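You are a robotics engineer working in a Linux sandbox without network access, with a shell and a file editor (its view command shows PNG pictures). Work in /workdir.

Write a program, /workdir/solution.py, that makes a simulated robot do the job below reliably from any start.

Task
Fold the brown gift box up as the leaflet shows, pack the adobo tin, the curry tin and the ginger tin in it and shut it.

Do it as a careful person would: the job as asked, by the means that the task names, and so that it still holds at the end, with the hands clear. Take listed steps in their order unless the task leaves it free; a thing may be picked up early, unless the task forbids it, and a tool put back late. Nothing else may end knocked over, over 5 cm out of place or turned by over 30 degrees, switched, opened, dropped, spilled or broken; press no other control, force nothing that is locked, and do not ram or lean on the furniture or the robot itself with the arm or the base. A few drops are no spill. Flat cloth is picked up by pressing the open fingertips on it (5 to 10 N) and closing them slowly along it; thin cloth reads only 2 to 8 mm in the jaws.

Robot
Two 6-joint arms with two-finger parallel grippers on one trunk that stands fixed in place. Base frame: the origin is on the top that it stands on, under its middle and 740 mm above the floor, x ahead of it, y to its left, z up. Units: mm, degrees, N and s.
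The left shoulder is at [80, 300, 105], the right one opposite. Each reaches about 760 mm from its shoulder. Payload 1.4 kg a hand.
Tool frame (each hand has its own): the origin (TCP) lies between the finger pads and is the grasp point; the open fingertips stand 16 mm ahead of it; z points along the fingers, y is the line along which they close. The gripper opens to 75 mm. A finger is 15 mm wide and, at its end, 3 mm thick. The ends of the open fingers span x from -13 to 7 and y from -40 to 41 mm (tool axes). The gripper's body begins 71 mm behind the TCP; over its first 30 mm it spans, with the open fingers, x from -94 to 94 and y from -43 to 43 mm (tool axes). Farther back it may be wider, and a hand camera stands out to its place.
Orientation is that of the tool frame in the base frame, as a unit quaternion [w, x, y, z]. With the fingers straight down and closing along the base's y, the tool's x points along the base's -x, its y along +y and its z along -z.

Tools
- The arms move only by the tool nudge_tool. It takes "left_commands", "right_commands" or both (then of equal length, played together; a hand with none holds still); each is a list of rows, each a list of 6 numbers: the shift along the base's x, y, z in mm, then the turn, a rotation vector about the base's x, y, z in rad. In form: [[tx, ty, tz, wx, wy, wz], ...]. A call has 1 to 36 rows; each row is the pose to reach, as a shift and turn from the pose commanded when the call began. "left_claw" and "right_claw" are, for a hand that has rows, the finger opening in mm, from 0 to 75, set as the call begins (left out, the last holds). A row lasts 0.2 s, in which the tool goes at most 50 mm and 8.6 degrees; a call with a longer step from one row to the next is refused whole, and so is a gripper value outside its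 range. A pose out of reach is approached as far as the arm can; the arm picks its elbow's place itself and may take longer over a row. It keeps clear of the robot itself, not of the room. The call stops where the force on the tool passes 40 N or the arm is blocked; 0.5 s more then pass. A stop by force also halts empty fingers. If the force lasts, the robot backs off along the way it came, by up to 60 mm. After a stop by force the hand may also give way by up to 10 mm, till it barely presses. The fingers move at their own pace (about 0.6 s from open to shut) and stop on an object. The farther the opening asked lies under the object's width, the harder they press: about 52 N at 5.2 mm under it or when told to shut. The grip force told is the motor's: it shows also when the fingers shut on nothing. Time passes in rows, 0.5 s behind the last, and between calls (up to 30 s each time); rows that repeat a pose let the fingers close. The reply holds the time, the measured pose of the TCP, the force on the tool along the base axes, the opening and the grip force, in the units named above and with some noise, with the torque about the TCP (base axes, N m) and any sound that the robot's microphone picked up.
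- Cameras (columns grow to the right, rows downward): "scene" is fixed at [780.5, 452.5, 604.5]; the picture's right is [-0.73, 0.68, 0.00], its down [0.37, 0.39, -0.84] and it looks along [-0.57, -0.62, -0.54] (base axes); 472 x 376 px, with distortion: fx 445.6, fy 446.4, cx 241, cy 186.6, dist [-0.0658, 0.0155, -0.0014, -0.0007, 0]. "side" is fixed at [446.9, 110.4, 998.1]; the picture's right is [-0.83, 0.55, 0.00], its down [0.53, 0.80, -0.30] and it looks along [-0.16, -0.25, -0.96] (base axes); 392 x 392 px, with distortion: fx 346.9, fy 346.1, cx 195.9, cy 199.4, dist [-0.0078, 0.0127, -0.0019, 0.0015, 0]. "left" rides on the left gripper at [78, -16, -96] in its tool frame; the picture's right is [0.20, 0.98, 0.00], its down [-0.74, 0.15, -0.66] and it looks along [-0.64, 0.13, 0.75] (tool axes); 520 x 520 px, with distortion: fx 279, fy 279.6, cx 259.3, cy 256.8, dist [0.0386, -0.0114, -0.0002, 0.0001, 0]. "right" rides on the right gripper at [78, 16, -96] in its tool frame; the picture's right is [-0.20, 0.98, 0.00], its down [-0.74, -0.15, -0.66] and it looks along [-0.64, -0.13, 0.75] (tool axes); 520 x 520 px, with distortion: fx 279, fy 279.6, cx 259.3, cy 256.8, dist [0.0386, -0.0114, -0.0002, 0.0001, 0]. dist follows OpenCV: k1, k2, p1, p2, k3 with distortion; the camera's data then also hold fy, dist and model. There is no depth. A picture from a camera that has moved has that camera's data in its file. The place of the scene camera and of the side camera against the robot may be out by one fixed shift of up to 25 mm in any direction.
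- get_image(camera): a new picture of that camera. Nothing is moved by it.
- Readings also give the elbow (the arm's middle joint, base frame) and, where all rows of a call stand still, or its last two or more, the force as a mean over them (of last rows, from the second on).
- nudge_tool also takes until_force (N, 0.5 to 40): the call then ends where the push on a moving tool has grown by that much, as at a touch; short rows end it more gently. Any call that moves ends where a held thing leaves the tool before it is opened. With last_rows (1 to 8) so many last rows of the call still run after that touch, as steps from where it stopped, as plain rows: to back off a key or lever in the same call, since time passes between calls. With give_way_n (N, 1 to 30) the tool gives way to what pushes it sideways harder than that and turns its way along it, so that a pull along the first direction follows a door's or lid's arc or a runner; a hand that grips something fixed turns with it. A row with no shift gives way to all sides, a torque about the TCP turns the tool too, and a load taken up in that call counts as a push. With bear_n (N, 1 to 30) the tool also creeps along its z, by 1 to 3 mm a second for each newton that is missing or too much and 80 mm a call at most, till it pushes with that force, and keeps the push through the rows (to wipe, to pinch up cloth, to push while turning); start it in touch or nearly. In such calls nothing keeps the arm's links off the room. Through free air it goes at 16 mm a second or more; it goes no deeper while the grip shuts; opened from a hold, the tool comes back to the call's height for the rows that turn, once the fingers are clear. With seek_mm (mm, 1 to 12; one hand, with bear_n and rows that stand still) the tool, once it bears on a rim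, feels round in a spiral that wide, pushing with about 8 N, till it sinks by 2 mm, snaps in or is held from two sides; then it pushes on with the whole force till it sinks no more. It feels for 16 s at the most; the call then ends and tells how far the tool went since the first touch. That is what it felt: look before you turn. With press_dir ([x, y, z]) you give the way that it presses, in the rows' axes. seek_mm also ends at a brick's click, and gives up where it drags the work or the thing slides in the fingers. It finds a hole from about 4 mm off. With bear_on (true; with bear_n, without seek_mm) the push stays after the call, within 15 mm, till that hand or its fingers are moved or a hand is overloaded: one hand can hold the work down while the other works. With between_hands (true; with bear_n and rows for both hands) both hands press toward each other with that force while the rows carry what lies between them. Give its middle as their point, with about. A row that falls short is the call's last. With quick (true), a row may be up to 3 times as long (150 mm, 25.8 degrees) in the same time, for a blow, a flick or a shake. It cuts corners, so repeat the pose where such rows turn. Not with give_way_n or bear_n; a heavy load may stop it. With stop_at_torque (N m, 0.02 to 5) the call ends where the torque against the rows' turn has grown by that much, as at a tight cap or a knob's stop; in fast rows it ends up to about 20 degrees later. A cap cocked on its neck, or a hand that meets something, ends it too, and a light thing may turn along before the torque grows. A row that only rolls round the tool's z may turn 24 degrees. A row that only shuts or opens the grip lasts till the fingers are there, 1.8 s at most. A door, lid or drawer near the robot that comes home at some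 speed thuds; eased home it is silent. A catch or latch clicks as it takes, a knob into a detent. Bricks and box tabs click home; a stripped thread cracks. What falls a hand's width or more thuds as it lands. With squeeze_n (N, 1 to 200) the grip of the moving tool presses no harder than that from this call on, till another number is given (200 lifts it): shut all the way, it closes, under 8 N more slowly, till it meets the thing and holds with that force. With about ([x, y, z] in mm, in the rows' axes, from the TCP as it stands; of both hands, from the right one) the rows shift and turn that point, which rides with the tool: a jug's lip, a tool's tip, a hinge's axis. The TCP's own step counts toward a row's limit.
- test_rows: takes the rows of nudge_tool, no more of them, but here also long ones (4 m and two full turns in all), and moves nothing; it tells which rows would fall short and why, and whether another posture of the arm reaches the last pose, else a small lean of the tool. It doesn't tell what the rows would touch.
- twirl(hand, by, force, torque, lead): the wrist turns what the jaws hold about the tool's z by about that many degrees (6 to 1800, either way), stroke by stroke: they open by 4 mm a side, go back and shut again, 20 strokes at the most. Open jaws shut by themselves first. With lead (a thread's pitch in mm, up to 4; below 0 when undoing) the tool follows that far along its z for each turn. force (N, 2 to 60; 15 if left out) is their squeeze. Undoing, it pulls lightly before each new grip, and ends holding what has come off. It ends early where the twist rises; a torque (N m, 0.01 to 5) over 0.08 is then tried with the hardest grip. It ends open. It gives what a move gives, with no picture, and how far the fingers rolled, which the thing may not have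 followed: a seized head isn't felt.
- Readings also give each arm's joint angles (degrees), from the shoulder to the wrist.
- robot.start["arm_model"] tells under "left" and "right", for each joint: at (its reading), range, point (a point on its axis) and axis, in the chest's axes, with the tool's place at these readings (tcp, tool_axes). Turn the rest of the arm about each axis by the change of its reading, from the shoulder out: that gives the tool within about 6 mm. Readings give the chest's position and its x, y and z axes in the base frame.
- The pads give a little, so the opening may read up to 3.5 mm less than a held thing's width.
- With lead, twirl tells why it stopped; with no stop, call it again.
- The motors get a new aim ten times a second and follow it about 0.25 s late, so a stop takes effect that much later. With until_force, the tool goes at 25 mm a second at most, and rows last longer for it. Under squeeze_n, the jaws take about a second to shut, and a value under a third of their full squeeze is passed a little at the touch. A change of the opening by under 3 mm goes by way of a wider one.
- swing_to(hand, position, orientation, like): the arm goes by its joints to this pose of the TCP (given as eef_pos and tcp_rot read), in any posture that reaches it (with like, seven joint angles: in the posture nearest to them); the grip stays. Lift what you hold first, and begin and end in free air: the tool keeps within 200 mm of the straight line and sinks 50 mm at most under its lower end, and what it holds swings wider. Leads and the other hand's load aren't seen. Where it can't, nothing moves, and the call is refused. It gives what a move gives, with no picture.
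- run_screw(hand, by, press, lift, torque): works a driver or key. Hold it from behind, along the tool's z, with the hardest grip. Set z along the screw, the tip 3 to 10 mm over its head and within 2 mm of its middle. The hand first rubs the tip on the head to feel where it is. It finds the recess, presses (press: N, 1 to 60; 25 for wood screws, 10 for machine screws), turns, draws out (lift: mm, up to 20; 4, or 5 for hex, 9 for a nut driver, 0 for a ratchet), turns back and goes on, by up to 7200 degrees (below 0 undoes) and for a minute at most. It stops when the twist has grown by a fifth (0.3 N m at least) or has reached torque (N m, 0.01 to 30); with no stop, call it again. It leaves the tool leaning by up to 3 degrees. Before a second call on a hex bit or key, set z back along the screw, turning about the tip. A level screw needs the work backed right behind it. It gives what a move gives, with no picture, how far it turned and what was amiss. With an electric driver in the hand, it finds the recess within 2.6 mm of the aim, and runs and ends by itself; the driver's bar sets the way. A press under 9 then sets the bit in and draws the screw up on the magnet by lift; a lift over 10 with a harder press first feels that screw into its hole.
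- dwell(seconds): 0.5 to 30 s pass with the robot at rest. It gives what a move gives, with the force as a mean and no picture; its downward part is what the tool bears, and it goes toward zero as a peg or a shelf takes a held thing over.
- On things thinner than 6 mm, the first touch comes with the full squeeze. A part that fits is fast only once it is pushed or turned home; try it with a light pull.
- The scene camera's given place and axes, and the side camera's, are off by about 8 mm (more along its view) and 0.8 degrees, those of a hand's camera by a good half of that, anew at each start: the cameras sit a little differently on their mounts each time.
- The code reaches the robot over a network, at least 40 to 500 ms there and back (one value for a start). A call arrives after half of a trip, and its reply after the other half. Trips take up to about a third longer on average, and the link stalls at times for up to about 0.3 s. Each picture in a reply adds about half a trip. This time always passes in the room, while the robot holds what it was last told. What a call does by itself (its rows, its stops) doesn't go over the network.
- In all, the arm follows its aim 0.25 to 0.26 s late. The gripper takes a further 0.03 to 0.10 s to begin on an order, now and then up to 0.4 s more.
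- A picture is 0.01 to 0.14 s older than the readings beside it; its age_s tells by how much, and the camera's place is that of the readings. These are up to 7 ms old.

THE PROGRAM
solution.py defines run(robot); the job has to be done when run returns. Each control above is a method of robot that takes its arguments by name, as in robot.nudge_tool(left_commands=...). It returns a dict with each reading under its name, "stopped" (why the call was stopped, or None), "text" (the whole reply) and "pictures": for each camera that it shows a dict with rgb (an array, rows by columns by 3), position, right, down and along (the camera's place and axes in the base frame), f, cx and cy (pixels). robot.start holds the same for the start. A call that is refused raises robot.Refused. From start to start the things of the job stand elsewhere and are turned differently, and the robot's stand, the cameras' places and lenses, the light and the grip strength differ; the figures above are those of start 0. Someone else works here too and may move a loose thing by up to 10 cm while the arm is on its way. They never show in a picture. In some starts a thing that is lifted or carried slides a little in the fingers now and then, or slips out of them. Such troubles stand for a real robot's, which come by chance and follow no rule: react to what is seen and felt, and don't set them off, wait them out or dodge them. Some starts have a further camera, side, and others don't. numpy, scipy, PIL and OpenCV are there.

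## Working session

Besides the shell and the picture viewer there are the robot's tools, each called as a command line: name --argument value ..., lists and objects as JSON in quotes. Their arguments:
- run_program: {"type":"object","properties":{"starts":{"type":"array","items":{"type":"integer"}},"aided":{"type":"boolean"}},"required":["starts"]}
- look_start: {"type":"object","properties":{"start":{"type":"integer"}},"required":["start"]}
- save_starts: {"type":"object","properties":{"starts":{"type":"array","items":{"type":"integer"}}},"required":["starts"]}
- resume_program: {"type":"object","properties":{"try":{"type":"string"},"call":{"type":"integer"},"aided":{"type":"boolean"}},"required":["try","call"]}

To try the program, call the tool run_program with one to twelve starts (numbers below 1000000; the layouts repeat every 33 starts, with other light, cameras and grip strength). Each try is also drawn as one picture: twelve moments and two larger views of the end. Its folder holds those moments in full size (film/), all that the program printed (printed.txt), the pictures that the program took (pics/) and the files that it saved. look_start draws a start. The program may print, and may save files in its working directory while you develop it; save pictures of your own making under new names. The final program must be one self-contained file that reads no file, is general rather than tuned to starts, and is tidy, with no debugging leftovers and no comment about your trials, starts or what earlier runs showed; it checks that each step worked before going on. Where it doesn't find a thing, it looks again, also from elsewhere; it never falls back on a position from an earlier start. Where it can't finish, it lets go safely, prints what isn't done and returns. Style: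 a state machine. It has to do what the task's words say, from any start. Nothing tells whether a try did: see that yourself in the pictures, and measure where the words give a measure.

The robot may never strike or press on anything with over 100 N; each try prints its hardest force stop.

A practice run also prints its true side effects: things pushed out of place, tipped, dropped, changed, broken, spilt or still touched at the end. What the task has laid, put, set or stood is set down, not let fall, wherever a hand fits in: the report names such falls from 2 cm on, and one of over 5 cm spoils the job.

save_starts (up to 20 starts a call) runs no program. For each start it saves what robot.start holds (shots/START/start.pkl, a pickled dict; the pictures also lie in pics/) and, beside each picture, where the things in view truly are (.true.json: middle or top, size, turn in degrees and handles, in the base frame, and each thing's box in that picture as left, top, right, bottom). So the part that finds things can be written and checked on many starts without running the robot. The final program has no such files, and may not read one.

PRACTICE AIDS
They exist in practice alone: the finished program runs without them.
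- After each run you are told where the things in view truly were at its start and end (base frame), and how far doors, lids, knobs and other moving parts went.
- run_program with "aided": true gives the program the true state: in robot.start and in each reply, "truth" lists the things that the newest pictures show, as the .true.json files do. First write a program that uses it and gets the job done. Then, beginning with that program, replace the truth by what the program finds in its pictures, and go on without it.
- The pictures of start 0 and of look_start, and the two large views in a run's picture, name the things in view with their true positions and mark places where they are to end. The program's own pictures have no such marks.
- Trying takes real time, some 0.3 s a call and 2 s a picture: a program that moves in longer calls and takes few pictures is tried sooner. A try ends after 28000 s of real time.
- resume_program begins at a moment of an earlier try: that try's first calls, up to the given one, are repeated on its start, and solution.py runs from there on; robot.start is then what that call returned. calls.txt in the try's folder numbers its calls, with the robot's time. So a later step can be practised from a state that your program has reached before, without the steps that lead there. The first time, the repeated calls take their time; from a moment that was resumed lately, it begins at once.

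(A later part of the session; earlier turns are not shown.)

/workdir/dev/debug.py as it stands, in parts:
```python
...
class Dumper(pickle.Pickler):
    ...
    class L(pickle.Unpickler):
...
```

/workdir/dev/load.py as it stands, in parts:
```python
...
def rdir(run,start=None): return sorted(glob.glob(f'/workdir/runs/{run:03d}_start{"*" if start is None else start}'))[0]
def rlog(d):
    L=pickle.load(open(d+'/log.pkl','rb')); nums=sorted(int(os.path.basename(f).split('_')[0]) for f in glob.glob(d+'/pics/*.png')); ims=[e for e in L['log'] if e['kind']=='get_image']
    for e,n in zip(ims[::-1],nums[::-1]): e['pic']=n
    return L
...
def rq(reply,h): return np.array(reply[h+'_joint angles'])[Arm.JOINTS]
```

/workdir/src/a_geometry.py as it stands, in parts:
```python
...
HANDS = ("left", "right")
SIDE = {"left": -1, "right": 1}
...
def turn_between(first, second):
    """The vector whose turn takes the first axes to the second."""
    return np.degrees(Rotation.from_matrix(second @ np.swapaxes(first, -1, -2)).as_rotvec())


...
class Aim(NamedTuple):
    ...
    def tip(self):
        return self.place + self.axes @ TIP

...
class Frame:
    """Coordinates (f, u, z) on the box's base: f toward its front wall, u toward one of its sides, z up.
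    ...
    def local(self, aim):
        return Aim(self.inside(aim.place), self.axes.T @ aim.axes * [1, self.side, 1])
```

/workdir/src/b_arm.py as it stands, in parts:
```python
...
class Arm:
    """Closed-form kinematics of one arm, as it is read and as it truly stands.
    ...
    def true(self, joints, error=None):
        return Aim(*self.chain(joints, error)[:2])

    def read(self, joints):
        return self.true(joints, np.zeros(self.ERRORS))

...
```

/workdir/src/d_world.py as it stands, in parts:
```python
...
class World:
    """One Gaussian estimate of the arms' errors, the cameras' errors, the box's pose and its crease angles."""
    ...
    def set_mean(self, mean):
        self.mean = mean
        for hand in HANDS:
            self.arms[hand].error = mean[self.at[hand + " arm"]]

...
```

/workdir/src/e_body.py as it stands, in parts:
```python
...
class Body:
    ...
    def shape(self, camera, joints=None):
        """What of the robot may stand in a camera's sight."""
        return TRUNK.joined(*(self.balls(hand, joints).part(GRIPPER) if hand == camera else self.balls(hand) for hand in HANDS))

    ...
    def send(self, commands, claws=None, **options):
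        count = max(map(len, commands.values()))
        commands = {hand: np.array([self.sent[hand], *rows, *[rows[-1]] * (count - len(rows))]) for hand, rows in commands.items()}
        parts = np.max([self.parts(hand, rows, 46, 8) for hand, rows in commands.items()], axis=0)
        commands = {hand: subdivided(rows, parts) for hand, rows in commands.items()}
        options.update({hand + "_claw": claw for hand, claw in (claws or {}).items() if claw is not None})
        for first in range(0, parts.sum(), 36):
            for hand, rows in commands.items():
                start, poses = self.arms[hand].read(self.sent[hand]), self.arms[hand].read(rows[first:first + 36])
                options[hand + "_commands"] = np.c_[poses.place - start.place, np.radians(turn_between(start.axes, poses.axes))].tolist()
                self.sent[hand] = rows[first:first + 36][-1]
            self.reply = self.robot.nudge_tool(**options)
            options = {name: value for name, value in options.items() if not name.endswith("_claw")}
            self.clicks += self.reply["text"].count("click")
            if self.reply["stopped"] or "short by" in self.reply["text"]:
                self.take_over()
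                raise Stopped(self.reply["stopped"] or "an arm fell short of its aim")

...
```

run_program --starts '[6,1,5]' --aided true

```text
start 6: the program ran to its end; ended at 319 s after 110 calls; force stops 0; side effects: none; picture: runs/084_start6/film.png
truly, at the start (base frame, mm): brown gift box middle [292.0, -232.0, 2.0], turned 83.0 degrees; adobo tin middle [190.0, 228.0, 17.0], turned -133.0 degrees; brown gift box inside top [288.0, -231.0, 3.0], turned 83.0 degrees; curry tin middle [263.0, 179.0, 17.0], turned -124.0 degrees; ginger tin middle [336.0, 130.0, 17.0], turned -115.0 degrees; brown gift box front wall middle [387.0, -244.0, 2.0], turned to 0.0 degrees (shut 90.0, open 0.0); brown gift box left front ear middle [370.0, -372.0, 2.0], turned to -0.0 degrees (shut 90.0, open 0.0); brown gift box left outer wall middle [274.0, -367.0, 2.0], turned to 0.0 degrees (shut 90.0, open 0.0); brown gift box left wall top middle [270.0, -402.0, 2.0], turned to 0.0 degrees (shut 90.0, open 0.0); white tin board middle [263.0, 179.0, 4.0], turned -124.0 degrees; brown gift box right front ear middle [403.0, -116.0, 2.0], turned to -0.0 degrees (shut 90.0, open 0.0); brown gift box left inner wall middle [265.0, -437.0, 2.0], turned to 0.0 degrees (shut 90.0, open 0.0); brown gift box back wall middle [196.0, -219.0, 2.0], turned to -0.0 degrees (shut 90.0, open 0.0); brown gift box right outer wall middle [309.0, -97.0, 2.0], turned to 0.0 degrees (shut 90.0, open 0.0); brown gift box left back ear middle [181.0, -347.0, 2.0], turned to 0.0 degrees (shut 90.0, open 0.0); brown gift box right wall top middle [314.0, -61.0, 2.0], turned to 0.0 degrees (shut 90.0, open 0.0)
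truly, at the end (base frame, mm): brown gift box middle [368.0, -227.0, 2.0], turned -63.0 degrees; adobo tin middle [190.0, 228.0, 17.0], turned -133.0 degrees; brown gift box inside top [371.0, -226.0, 3.0], turned -63.0 degrees; curry tin middle [263.0, 179.0, 17.0], turned -124.0 degrees; ginger tin middle [336.0, 130.0, 17.0], turned -115.0 degrees; brown gift box left inner wall middle [275.0, -46.0, 29.0], turned to 0.3 degrees (shut 90.0, open 0.0); brown gift box left wall top middle [291.0, -76.0, 20.0], turned to 0.4 degrees (shut 90.0, open 0.0); brown gift box left outer wall middle [306.0, -107.0, 10.0], turned to 15.2 degrees (shut 90.0, open 0.0); brown gift box left lid wing middle [377.0, -92.0, 130.0], turned to -8.6 degrees (shut 90.0, open 0.0); brown gift box left front ear middle [245.0, -152.0, 36.0], turned to 37.5 degrees (shut 90.0, open 0.0); brown gift box left back ear middle [387.0, -80.0, 32.0], turned to -40.0 degrees (shut 90.0, open 0.0); white tin board middle [263.0, 179.0, 4.0], turned -124.0 degrees; brown gift box lid middle [426.0, -197.0, 129.0], turned to 5.1 degrees (shut 90.0, open 0.0); brown gift box back wall middle [426.0, -197.0, 34.0], turned to 86.6 degrees (shut 90.0, open 0.0); brown gift box front wall middle [289.0, -267.0, 24.0], turned to 42.9 degrees (shut 90.0, open 0.0); brown gift box tuck flap middle [424.0, -199.0, 220.0], turned to 0.0 degrees (shut 90.0, open 0.0)
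truly, parts that move: brown gift box front wall turns from 90 (shut) to 0 (open) degrees: 0 at the start, -3.9 to 92.9 on the way, 42.9 at the end; brown gift box left front ear turns from 90 (shut) to 0 (open) degrees: -0 at the start, -0 to 88.5 on the way, 37.5 at the end; brown gift box left outer wall turns from 90 (shut) to 0 (open) degrees: 0 at the start, -1.3 to 32.1 on the way, 15.2 at the end; brown gift box left wall top turns from 90 (shut) to 0 (open) degrees: 0 at the start, -0.1 to 0.4 on the way, 0.4 at the end; brown gift box right front ear turns from 90 (shut) to 0 (open) degrees: -0 at the start, -0.6 to 0.1 on the way, -0.5 at the end; brown gift box left inner wall turns from 90 (shut) to 0 (open) degrees: 0 at the start, 0 to 0.3 on the way, 0.3 at the end; brown gift box back wall turns from 90 (shut) to 0 (open) degrees: -0 at the start, -1 to 159.8 on the way, 86.6 at the end; brown gift box right outer wall turns from 90 (shut) to 0 (open) degrees: 0 at the start, 0 to 1 on the way, -0 at the end
['104:far_side'] clicks 0

start 1: the program ran to its end; ended at 427 s after 167 calls; force stops 0; side effects: gift box front is still touched; gift box flap is still touched; gift box left dust is still touched; gift box left inner is still touched; picture: runs/084_start1/film.png
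truly, at the start (base frame, mm): brown gift box middle [246.0, -264.0, 2.0], turned 110.0 degrees; adobo tin middle [297.0, 170.0, 17.0], turned 121.0 degrees; brown gift box inside top [242.0, -265.0, 3.0], turned 110.0 degrees; curry tin middle [229.0, 114.0, 17.0], turned 130.0 degrees; ginger tin middle [161.0, 58.0, 17.0], turned 139.0 degrees; brown gift box left front ear middle [380.0, -352.0, 2.0], turned to -0.0 degrees (shut 90.0, open 0.0); brown gift box front wall middle [336.0, -231.0, 2.0], turned to 0.0 degrees (shut 90.0, open 0.0); brown gift box left outer wall middle [293.0, -392.0, 2.0], turned to 0.0 degrees (shut 90.0, open 0.0); brown gift box left wall top middle [305.0, -425.0, 2.0], turned to 0.0 degrees (shut 90.0, open 0.0); brown gift box left inner wall middle [317.0, -459.0, 2.0], turned to 0.0 degrees (shut 90.0, open 0.0); brown gift box right front ear middle [291.0, -110.0, 2.0], turned to -0.0 degrees (shut 90.0, open 0.0); brown gift box left back ear middle [201.0, -417.0, 2.0], turned to 0.0 degrees (shut 90.0, open 0.0); white tin board middle [229.0, 114.0, 4.0], turned 130.0 degrees; brown gift box back wall middle [155.0, -297.0, 2.0], turned to -0.0 degrees (shut 90.0, open 0.0); brown gift box right outer wall middle [200.0, -136.0, 2.0], turned to 0.0 degrees (shut 90.0, open 0.0); brown gift box right wall top middle [187.0, -102.0, 2.0], turned to 0.0 degrees (shut 90.0, open 0.0)
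truly, at the end (base frame, mm): brown gift box middle [316.0, -267.0, 2.0], turned -96.0 degrees; adobo tin middle [297.0, 170.0, 17.0], turned 121.0 degrees; brown gift box inside top [320.0, -267.0, 3.0], turned -96.0 degrees; curry tin middle [229.0, 114.0, 17.0], turned 130.0 degrees; ginger tin middle [161.0, 58.0, 17.0], turned 139.0 degrees; brown gift box left wall top middle [328.0, -150.0, 68.0], turned to 17.7 degrees (shut 90.0, open 0.0); brown gift box left inner wall middle [327.0, -158.0, 103.0], turned to 9.7 degrees (shut 90.0, open 0.0); brown gift box left outer wall middle [327.0, -157.0, 33.0], turned to 76.7 degrees (shut 90.0, open 0.0); brown gift box right front ear middle [240.0, -389.0, 33.0], turned to 0.6 degrees (shut 90.0, open 0.0); brown gift box front wall middle [253.0, -261.0, 34.0], turned to 89.8 degrees (shut 90.0, open 0.0); brown gift box left front ear middle [291.0, -165.0, 33.0], turned to 91.5 degrees (shut 90.0, open 0.0); brown gift box left lid wing middle [351.0, -175.0, 128.0], turned to -83.1 degrees (shut 90.0, open 0.0); brown gift box right outer wall middle [303.0, -402.0, 2.0], turned to 0.6 degrees (shut 90.0, open 0.0); brown gift box left back ear middle [402.0, -163.0, 41.0], turned to -65.5 degrees (shut 90.0, open 0.0); brown gift box right lid wing middle [309.0, -383.0, 115.0], turned to 0.5 degrees (shut 90.0, open 0.0); brown gift box lid middle [321.0, -267.0, 114.0], turned to 5.7 degrees (shut 90.0, open 0.0)
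truly, parts that move: brown gift box left front ear turns from 90 (shut) to 0 (open) degrees: -0 at the start, -0 to 153 on the way, 91.5 at the end; brown gift box front wall turns from 90 (shut) to 0 (open) degrees: 0 at the start, -3.3 to 92.9 on the way, 89.8 at the end; brown gift box left outer wall turns from 90 (shut) to 0 (open) degrees: 0 at the start, -0.4 to 85.3 on the way, 76.7 at the end; brown gift box left wall top turns from 90 (shut) to 0 (open) degrees: 0 at the start, -1 to 25.8 on the way, 17.7 at the end; brown gift box left inner wall turns from 90 (shut) to 0 (open) degrees: 0 at the start, -2.8 to 16.9 on the way, 9.7 at the end; brown gift box right front ear turns from 90 (shut) to 0 (open) degrees: -0 at the start, -0 to 0.7 on the way, 0.6 at the end; brown gift box left back ear turns from 90 (shut) to 0 (open) degrees: 0 at the start, -78.7 to 1.2 on the way, -65.5 at the end; brown gift box back wall turns from 90 (shut) to 0 (open) degrees: -0 at the start, -0.9 to 116.7 on the way, 98.8 at the end
['116:far_side'] clicks 0

start 5: the program ran to its end; ended at 458 s after 179 calls; force stops 0; side effects: gift box front is still touched; gift box right side is still touched; gift box right inner is still touched; picture: runs/084_start5/film.png
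truly, at the start (base frame, mm): brown gift box middle [264.0, 146.0, 2.0], turned 64.0 degrees; adobo tin middle [369.0, 609.0, 17.0], turned 64.0 degrees; brown gift box inside top [261.0, 148.0, 3.0], turned 64.0 degrees; curry tin middle [285.0, 635.0, 17.0], turned 73.0 degrees; ginger tin middle [201.0, 661.0, 17.0], turned 82.0 degrees; brown gift box right inner wall middle [356.0, 332.0, 2.0], turned to 0.0 degrees (shut 90.0, open 0.0); brown gift box right wall top middle [340.0, 300.0, 2.0], turned to 0.0 degrees (shut 90.0, open 0.0); brown gift box right front ear middle [407.0, 220.0, 2.0], turned to -0.0 degrees (shut 90.0, open 0.0); brown gift box right outer wall middle [324.0, 268.0, 2.0], turned to 0.0 degrees (shut 90.0, open 0.0); brown gift box right back ear middle [236.0, 304.0, 2.0], turned to 0.0 degrees (shut 90.0, open 0.0); brown gift box front wall middle [351.0, 104.0, 2.0], turned to 0.0 degrees (shut 90.0, open 0.0); brown gift box back wall middle [178.0, 189.0, 2.0], turned to -0.0 degrees (shut 90.0, open 0.0); brown gift box right lid wing middle [143.0, 336.0, 2.0], turned to 0.0 degrees (shut 90.0, open 0.0); brown gift box left front ear middle [293.0, -11.0, 2.0], turned to -0.0 degrees (shut 90.0, open 0.0); brown gift box lid middle [93.0, 231.0, 2.0], turned to 0.0 degrees (shut 90.0, open 0.0); brown gift box left outer wall middle [204.0, 24.0, 2.0], turned to 0.0 degrees (shut 90.0, open 0.0)
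truly, at the end (base frame, mm): brown gift box middle [320.0, 250.0, 2.0], turned -88.0 degrees; adobo tin middle [369.0, 609.0, 17.0], turned 64.0 degrees; brown gift box inside top [324.0, 250.0, 3.0], turned -88.0 degrees; curry tin middle [285.0, 635.0, 17.0], turned 73.0 degrees; ginger tin middle [201.0, 661.0, 17.0], turned 82.0 degrees; brown gift box right inner wall middle [323.0, 162.0, 36.0], turned to 78.5 degrees (shut 90.0, open 0.0); brown gift box right outer wall middle [324.0, 147.0, 34.0], turned to 90.4 degrees (shut 90.0, open 0.0); brown gift box right wall top middle [323.0, 151.0, 67.0], turned to 85.8 degrees (shut 90.0, open 0.0); brown gift box right front ear middle [288.0, 149.0, 33.0], turned to 90.0 degrees (shut 90.0, open 0.0); brown gift box left front ear middle [252.0, 376.0, 33.0], turned to 0.7 degrees (shut 90.0, open 0.0); brown gift box front wall middle [256.0, 248.0, 34.0], turned to 89.6 degrees (shut 90.0, open 0.0); brown gift box left outer wall middle [316.0, 386.0, 2.0], turned to 0.7 degrees (shut 90.0, open 0.0); brown gift box right lid wing middle [390.0, 136.0, 130.0], turned to -6.9 degrees (shut 90.0, open 0.0); brown gift box back wall middle [385.0, 252.0, 34.0], turned to 88.5 degrees (shut 90.0, open 0.0); brown gift box left wall top middle [314.0, 422.0, 2.0], turned to 1.2 degrees (shut 90.0, open 0.0); brown gift box lid middle [383.0, 252.0, 129.0], turned to 4.1 degrees (shut 90.0, open 0.0)
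truly, parts that move: brown gift box right inner wall turns from 90 (shut) to 0 (open) degrees: 0 at the start, 0 to 78.5 on the way, 78.5 at the end; brown gift box right wall top turns from 90 (shut) to 0 (open) degrees: 0 at the start, -0.1 to 98.3 on the way, 85.8 at the end; brown gift box right front ear turns from 90 (shut) to 0 (open) degrees: -0 at the start, -0 to 157.1 on the way, 90 at the end; brown gift box right outer wall turns from 90 (shut) to 0 (open) degrees: 0 at the start, -0.1 to 90.4 on the way, 90.4 at the end; brown gift box right back ear turns from 90 (shut) to 0 (open) degrees: 0 at the start, -35.1 to 154.1 on the way, 90 at the end; brown gift box front wall turns from 90 (shut) to 0 (open) degrees: 0 at the start, -1.6 to 92.9 on the way, 89.6 at the end; brown gift box back wall turns from 90 (shut) to 0 (open) degrees: -0 at the start, -0.2 to 149.9 on the way, 88.5 at the end; brown gift box right lid wing turns from 90 (shut) to 0 (open) degrees: 0 at the start, -25.6 to 6.3 on the way, -6.9 at the end
['128:far_side'] clicks 0
```

```bash
cd /workdir; for d in runs/084_*; do echo "## $d"; cat $d/notes.txt; done
```

```text
## runs/084_start1
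== 0 survey
== 32 drag_to_edge
   station [ 323. -248.  110.] room 25
35 L 244,-263,110 e-2,1,-0
44 L 346,-248,110 e-3,0,0
   station [ 323. -247.  110.] room 25
47 L 346,-248,110 e-3,0,0
56 L 316,-244,110 e-2,0,0
   station [ 322. -244.  110.] room 25
== 56 raise_front
   station [ 316. -244.   92.] room 25
67 L 311,-230,96 e-2,0,0 lfe=75/63
77 L 305,-219,95 e-2,0,-1 fr=31/31 lfe=47/48
== 77 turn_round
   station [ 337. -208.  286.] room 24
92 L 334,-207,287 e-2,-0,-0 fr=89/90
== 92 raise_back
115 L 346,-230,294 e-1,1,-0 fr=40 ba=93/90 lfe=47/35 lbe=5/-42 lo=-0/11 lw=-9/-8 rbe=-14
== 116 far_side
120 L 346,-230,294 e-1,1,-0 fr=40/43 rbe=-14/-42
   station [ 305. -255.  268.] room 25
132 L 304,-259,269 e-2,1,0 fr=88/89 lo=0/4
149 L 307,-260,269 e-1,-0,1 ba=92/85 lfe=94/92 lbe=114/-42
TROUBLE 165 the left hand has not got the doubled side wall far_side:1688 build_side:1675 check_grip:1371
167 end 307,-260,268 e-9,7,4 li=-0/6 lbe=114/-66 lo=0/77 lt=-0/18 li=-0/10 lw=-10/-83
## runs/084_start5
== 0 survey
== 32 drag_to_edge
   station [354. 150.  65.] room 25
35 L 255,148,65 e-9,2,1
44 L 346,144,67 e-9,3,1
   station [358. 144.  67.] room 25
47 L 346,144,67 e-9,3,1
56 L 373,140,67 e-11,4,0
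   station [359. 139.  67.] room 25
59 L 374,140,67 e-10,4,0
68 L 355,140,67 e-9,4,1
   station [357. 140.  67.] room 25
== 68 raise_front
   station [337. 137.  90.] room 25
79 L 341,117,85 e-9,4,0 rfe=62/61
89 L 340,102,87 e-10,4,1 fr=30/31 rfe=48/48
== 89 turn_round
   station [ 355.  205. -107.] room 25
104 L 356,205,252 e-11,3,1 fr=89/91
== 104 raise_back
127 L 360,226,247 e-12,2,0 fr=47 ba=86/86 lbe=-17 rfe=47/38 rbe=-20/-17 ro=-0/10 rw=0/-5
== 128 far_side
132 L 360,227,247 e-12,3,0 fr=47/49 lbe=-17/-17 lw=7/1
   station [305. 255. -88.] room 25
144 L 306,255,271 e-13,1,0 fr=88/89 ro=0/4
161 L 308,259,272 e-13,4,0 ba=86/77 rfe=95/94 rbe=95/92
TROUBLE 177 the right hand has not got the doubled side wall far_side:1688 build_side:1675 check_grip:1371
179 end 308,259,272 e-12,9,0 ba=86/88 ro=0/90 rt=-0/86 ri=-0/78
## runs/084_start6
== 0 survey
== 32 drag_to_edge
   station [ 427. -232.   83.] room 21
35 L 286,-232,83 e-6,-0,-0
44 L 428,-224,84 e-6,-0,-0
   station [ 425. -224.   84.] room 25
== 44 raise_front
   station [ 370. -238.   82.] room 25
55 L 381,-221,86 e-6,-2,-0 lfe=74/61
65 L 377,-204,85 e-7,-2,0 fr=28/30 lfe=48/48
== 65 turn_round
   station [ 355. -205.  288.] room 25
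80 L 352,-204,289 e-6,-2,0 fr=89/91
== 80 raise_back
103 L 360,-228,297 e-8,-1,0 fr=41 ba=85/87 li=7/5 lfe=47/38 lbe=-1/-40 lo=-0/15 lw=-9/-9 rbe=-8
== 104 far_side
108 L 360,-228,297 e-8,-1,0 fr=42/43 rbe=-7/-40
TROUBLE 108 the right arm can't reach [ 326. -352.  103.] far_side:1687 hold_front:1625 do:1366 approach:1362
110 end 360,-228,297 e-8,-1,0
```

```bash
cd /workdir; ls runs/084_start6/film | head -20 | tr '\n' ' '; cat > tmp/tr.py <<'E'
"""tr.py run start from to : per call, actual tip vs aim in the box frame"""
exec(open('dev/load.py').read())
run,s,a,b=map(int,sys.argv[1:5]); d=rdir(run,s); L=rlog(d); S=L['start']
arms={h:Arm(S['arm_model'][h],np.array(S['chest position'])) for h in HANDS}; w=World(arms)
for e in L['log']:
    if not a<=e['n']<=b: continue
    w.set_mean(e['mean']); r=e['reply']
    if e['kind']=='get_image': print(e['n'],'pic',e['pic'],e['args']['camera']); continue
    t=f"{e['n']}"+(' dwell' if e['kind']=='dwell' else '')
    for h in HANDS:
        if h+'_commands' in e['args']:
            F=Frame(w.pose,SIDE[h]); p=F.local(arms[h].true(rq(r,h))); g=F.local(arms[h].true(e['sent'][1][h][:6]))
            t+=f" {h[0]} tip{p.tip.round().astype(int)} off{(p.tip-g.tip).round().astype(int)} rot{turn_between(g.axes,p.axes).round().astype(int)} gap{r[h+'_finger_gap']:.0f}"
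    print(t,r['stopped'] or '','CLICK'*('click' in r['text']))
E
python3 tmp/tr.py 84 6 80 100
```

```text
00_0s.png 01_24s.png 02_50s.png 03_73s.png 04_85s.png 05_102s.png 06_125s.png 07_150s.png 08_174s.png 09_233s.png 10_303s.png 11_319s.png 80 pic 98 left
81 l tip[-206  165   79] off[ 1  1 -4] rot[0 0 0] gap75  
82 pic 100 left
83 l tip[-205  164   80] off[ 2  1 -3] rot[0 0 0] gap75  
84 l tip[-207  102   16] off[ 0  2 -1] rot[0 0 0] gap75  
85 l tip[-175   84   88] off[ -5   4 -11] rot[ 2 -2 -2] gap75  
86 l tip[-193   82   63] off[-2  2 -5] rot[ 1 -1 -1] gap2  
87 l tip[-64  88 133] off[-12   8 -12] rot[ 2 -1 -2] gap2  
88 r tip[63  1 13] off[0 1 0] rot[0 0 0] gap2  
89 r tip[65  2 13] off[2 1 1] rot[0 0 0] gap60  
90 r tip[62  2 98] off[0 1 0] rot[0 0 0] gap60  
91 r tip[145 232 130] off[-1  0  0] rot[0 0 0] gap60  
92 l tip[67 85 50] off[-6  5  6] rot[ 0  3 -2] gap2  
93 dwell  
94 dwell  
95 dwell  
96 l tip[-52  83 138] off[ 0  3 -6] rot[ 1 -1  0] gap2  
97 l tip[-51  83 138] off[0 0 0] rot[0 0 0] gap2  
98 l tip[-51  83 138] off[0 0 0] rot[0 0 0] gap59  
99 l tip[-47 174 177] off[ 1 -2  3] rot[-1  0  0] gap59  
100 pic 124 side
```

View /workdir/runs/084_start6/film.png

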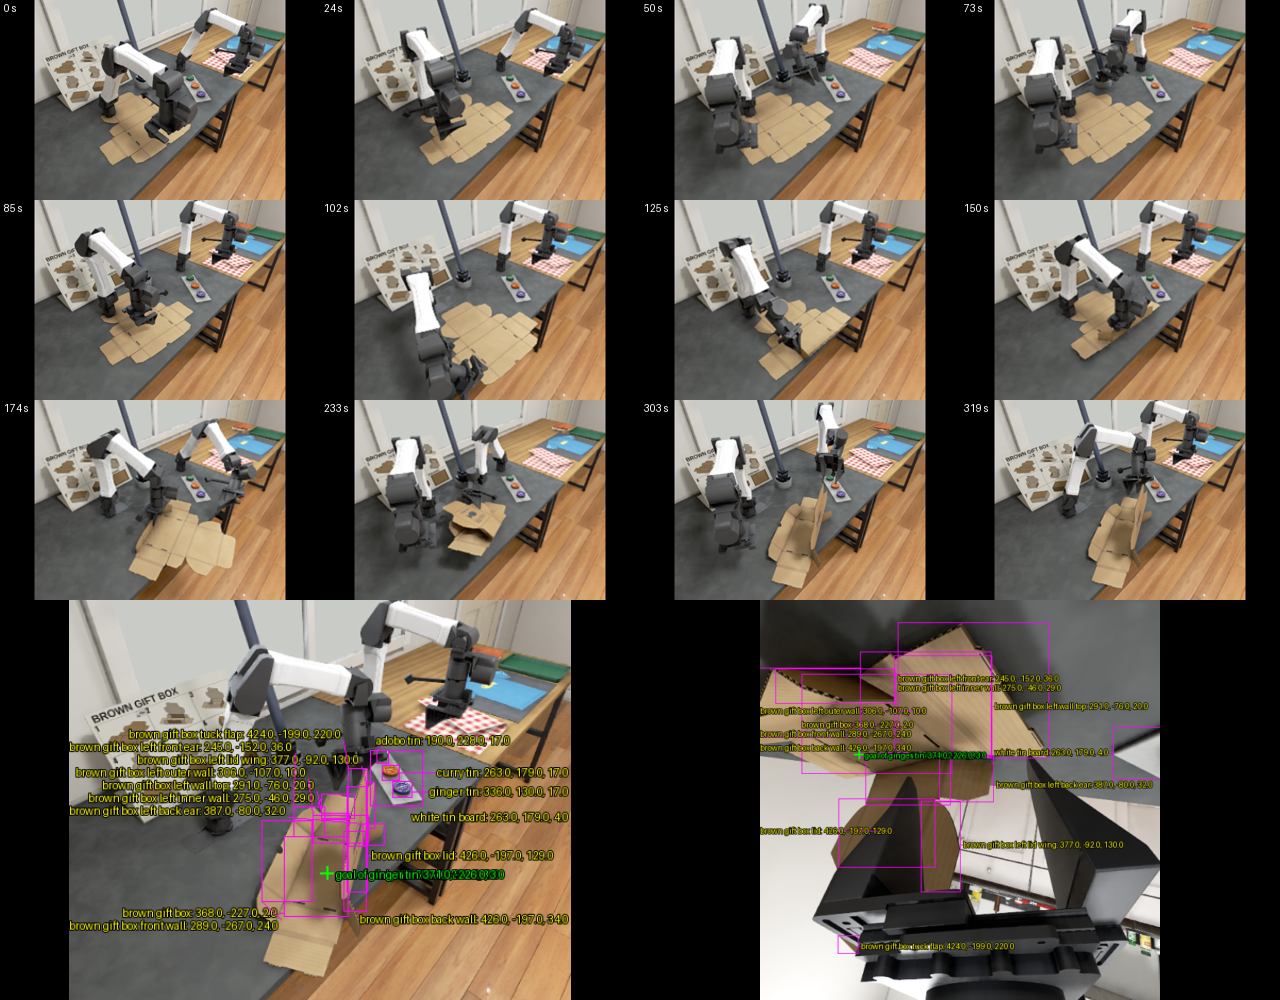

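```bash
cd /workdir; python3 - <<'E'
import cv2,glob,numpy as np
ims=[]
for f in ['runs/084_start6/film/09_233s.png']+sorted(glob.glob('runs/084_start1/film/*'))[7:8]+sorted(glob.glob('runs/084_start5/film/*'))[7:8]:
    im=cv2.imread(f); print(f,im.shape); h,w=im.shape[:2]; ims.append(cv2.resize(im[int(h*.3):int(h*.9),int(w*.15):int(w*.75)],(480,384),interpolation=cv2.INTER_CUBIC))
cv2.imwrite('tmp/a.png',np.hstack(ims))
E
python3 - <<'E'
exec(open('/workdir/dev/load.py').read())
for s,a,b in ((6,84,99),(1,96,111),(5,108,123)):
  L=rlog(rdir(84,s))
  for e in L['log']:
    T={t['name'].replace('brown gift box ',''):t for t in e['reply'].get('truth') or []}
    if a<=e['n']<=b and e['kind']=='nudge_tool' and 'brown gift box' in T:
        bx=T['brown gift box']; print(s,e['n'],bx['centre'],bx['yaw'],bx['tilt'],{k:T[k]['now'] for k in ('back wall','lid','front wall','left back ear','left outer wall','right outer wall') if k in T}.values())
E
```

```text
runs/084_start6/film/09_233s.png (400, 640, 3)
runs/084_start1/film/07_167s.png (400, 640, 3)
runs/084_start5/film/07_191s.png (400, 640, 3)
6 84 [358.0, -202.0, 2.0] -71.0 0 dict_values([0.0, -0.2, 90.9, 1.2, 0.3, 0.7])
6 85 [363.0, -205.0, 7.0] -74.0 5 dict_values([12.3, 8.1, 92.9, 1.2, -0.1, 0.7])
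6 86 [364.0, -206.0, 5.0] -74.0 3 dict_values([18.3, 7.6, 91.6, 1.2, 0.0, 0.9])
6 87 [363.0, -207.0, 2.0] -73.0 0 dict_values([89.2, 5.3, 89.7, 1.2, -1.3, 1.0])
6 88 [362.0, -208.0, 2.0] -73.0 0 dict_values([89.4, 5.4, 89.7, 1.2, -1.3, 0.9])
6 89 [360.0, -212.0, 2.0] -72.0 0 dict_values([88.6, 6.3, 64.5, 1.2, -1.0, 0.5])
6 90 [361.0, -215.0, 2.0] -70.0 0 dict_values([87.6, 7.1, 53.8, 1.2, -0.7])
6 91 [360.0, -216.0, 2.0] -70.0 0 dict_values([87.6, 7.1, 1.2, -0.6])
6 92 [363.0, -224.0, 40.0] -65.0 22 dict_values([141.9, 23.9, 56.2, -25.3, 22.3])
6 96 [370.0, -228.0, 8.0] -64.0 4 dict_values([86.7, 4.7, -40.0, 15.6])
6 97 [369.0, -228.0, 8.0] -64.0 4 dict_values([86.6, 4.7, -40.0, 15.6])
6 98 [368.0, -227.0, 2.0] -63.0 0 dict_values([86.6, 5.1, -40.0, 15.2])
6 99 [368.0, -227.0, 2.0] -63.0 0 dict_values([5.1, -40.0, 15.2])
1 96 [336.0, -207.0, 2.0] -73.0 0 dict_values([-0.0, -0.5, 90.3, 1.1, 0.1, 0.7])
1 97 [339.0, -210.0, 6.0] -76.0 4 dict_values([12.4, 8.2, 92.9, 1.1, -0.0, 0.7])
1 98 [340.0, -210.0, 4.0] -76.0 2 dict_values([17.4, 8.2, 91.1, 1.1, 0.0, 0.7])
1 99 [339.0, -212.0, 2.0] -76.0 0 dict_values([88.9, 5.5, 89.3, 1.1, -0.4, 0.8])
1 100 [339.0, -212.0, 2.0] -76.0 0 dict_values([89.1, 5.6, 89.3, 1.1, -0.4, 0.8])
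1 101 [335.0, -218.0, 2.0] -75.0 0 dict_values([88.5, 6.3, 65.0, 1.1, -0.2, 0.5])
1 102 [338.0, -219.0, 2.0] -74.0 0 dict_values([88.3, 6.6, 53.7, 1.1, 0.0])
1 103 [337.0, -219.0, 2.0] -74.0 0 dict_values([88.3, 6.6, 1.1, 0.0])
1 104 [327.0, -231.0, 22.0] -75.0 14 dict_values([12.8, 52.5, -6.6, 5.0])
1 108 [350.0, -232.0, 7.0] -66.0 3 dict_values([90.9, 1.6, -41.5, 10.4])
1 109 [349.0, -232.0, 7.0] -66.0 3 dict_values([90.7, 1.6, -41.5, 10.4])
1 110 [347.0, -231.0, 2.0] -66.0 0 dict_values([90.5, 1.7, -41.5, 10.7])
1 111 [347.0, -231.0, 2.0] -66.0 0 dict_values([1.7, -41.5, 10.7, 0.0])
5 108 [367.0, 202.0, 2.0] -109.0 0 dict_values([0.0, -0.1, 90.5, 0.6, 0.0])
5 109 [371.0, 204.0, 6.0] -107.0 4 dict_values([12.8, 8.4, 92.9, 0.6, -0.1])
5 110 [372.0, 204.0, 5.0] -106.0 3 dict_values([17.6, 7.7, 91.4, 0.7, 0.0])
5 111 [371.0, 205.0, 2.0] -107.0 0 dict_values([89.1, 5.5, 89.1, 0.8, -0.0])
5 112 [371.0, 205.0, 2.0] -107.0 0 dict_values([89.2, 5.5, 89.1, 0.8, -0.0])
5 113 [368.0, 209.0, 2.0] -107.0 0 dict_values([89.4, 5.8, 63.5, 0.5, 0.0])
5 114 [372.0, 210.0, 2.0] -109.0 0 dict_values([89.4, 5.8, 53.7, 0.2])
5 115 [370.0, 210.0, 2.0] -109.0 0 dict_values([89.4, 5.8, 0.2])
5 116 [358.0, 223.0, 22.0] -106.0 16 dict_values([139.0, 11.9, 52.4, 4.9])
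5 120 [375.0, 224.0, 9.0] -113.0 4 dict_values([87.0, 4.8, 10.5])
5 121 [375.0, 225.0, 9.0] -113.0 4 dict_values([86.9, 4.8, 10.5])
5 122 [372.0, 224.0, 2.0] -113.0 0 dict_values([85.9, 4.8, 10.5])
5 123 [372.0, 224.0, 2.0] -113.0 0 dict_values([4.8, 10.5])
```

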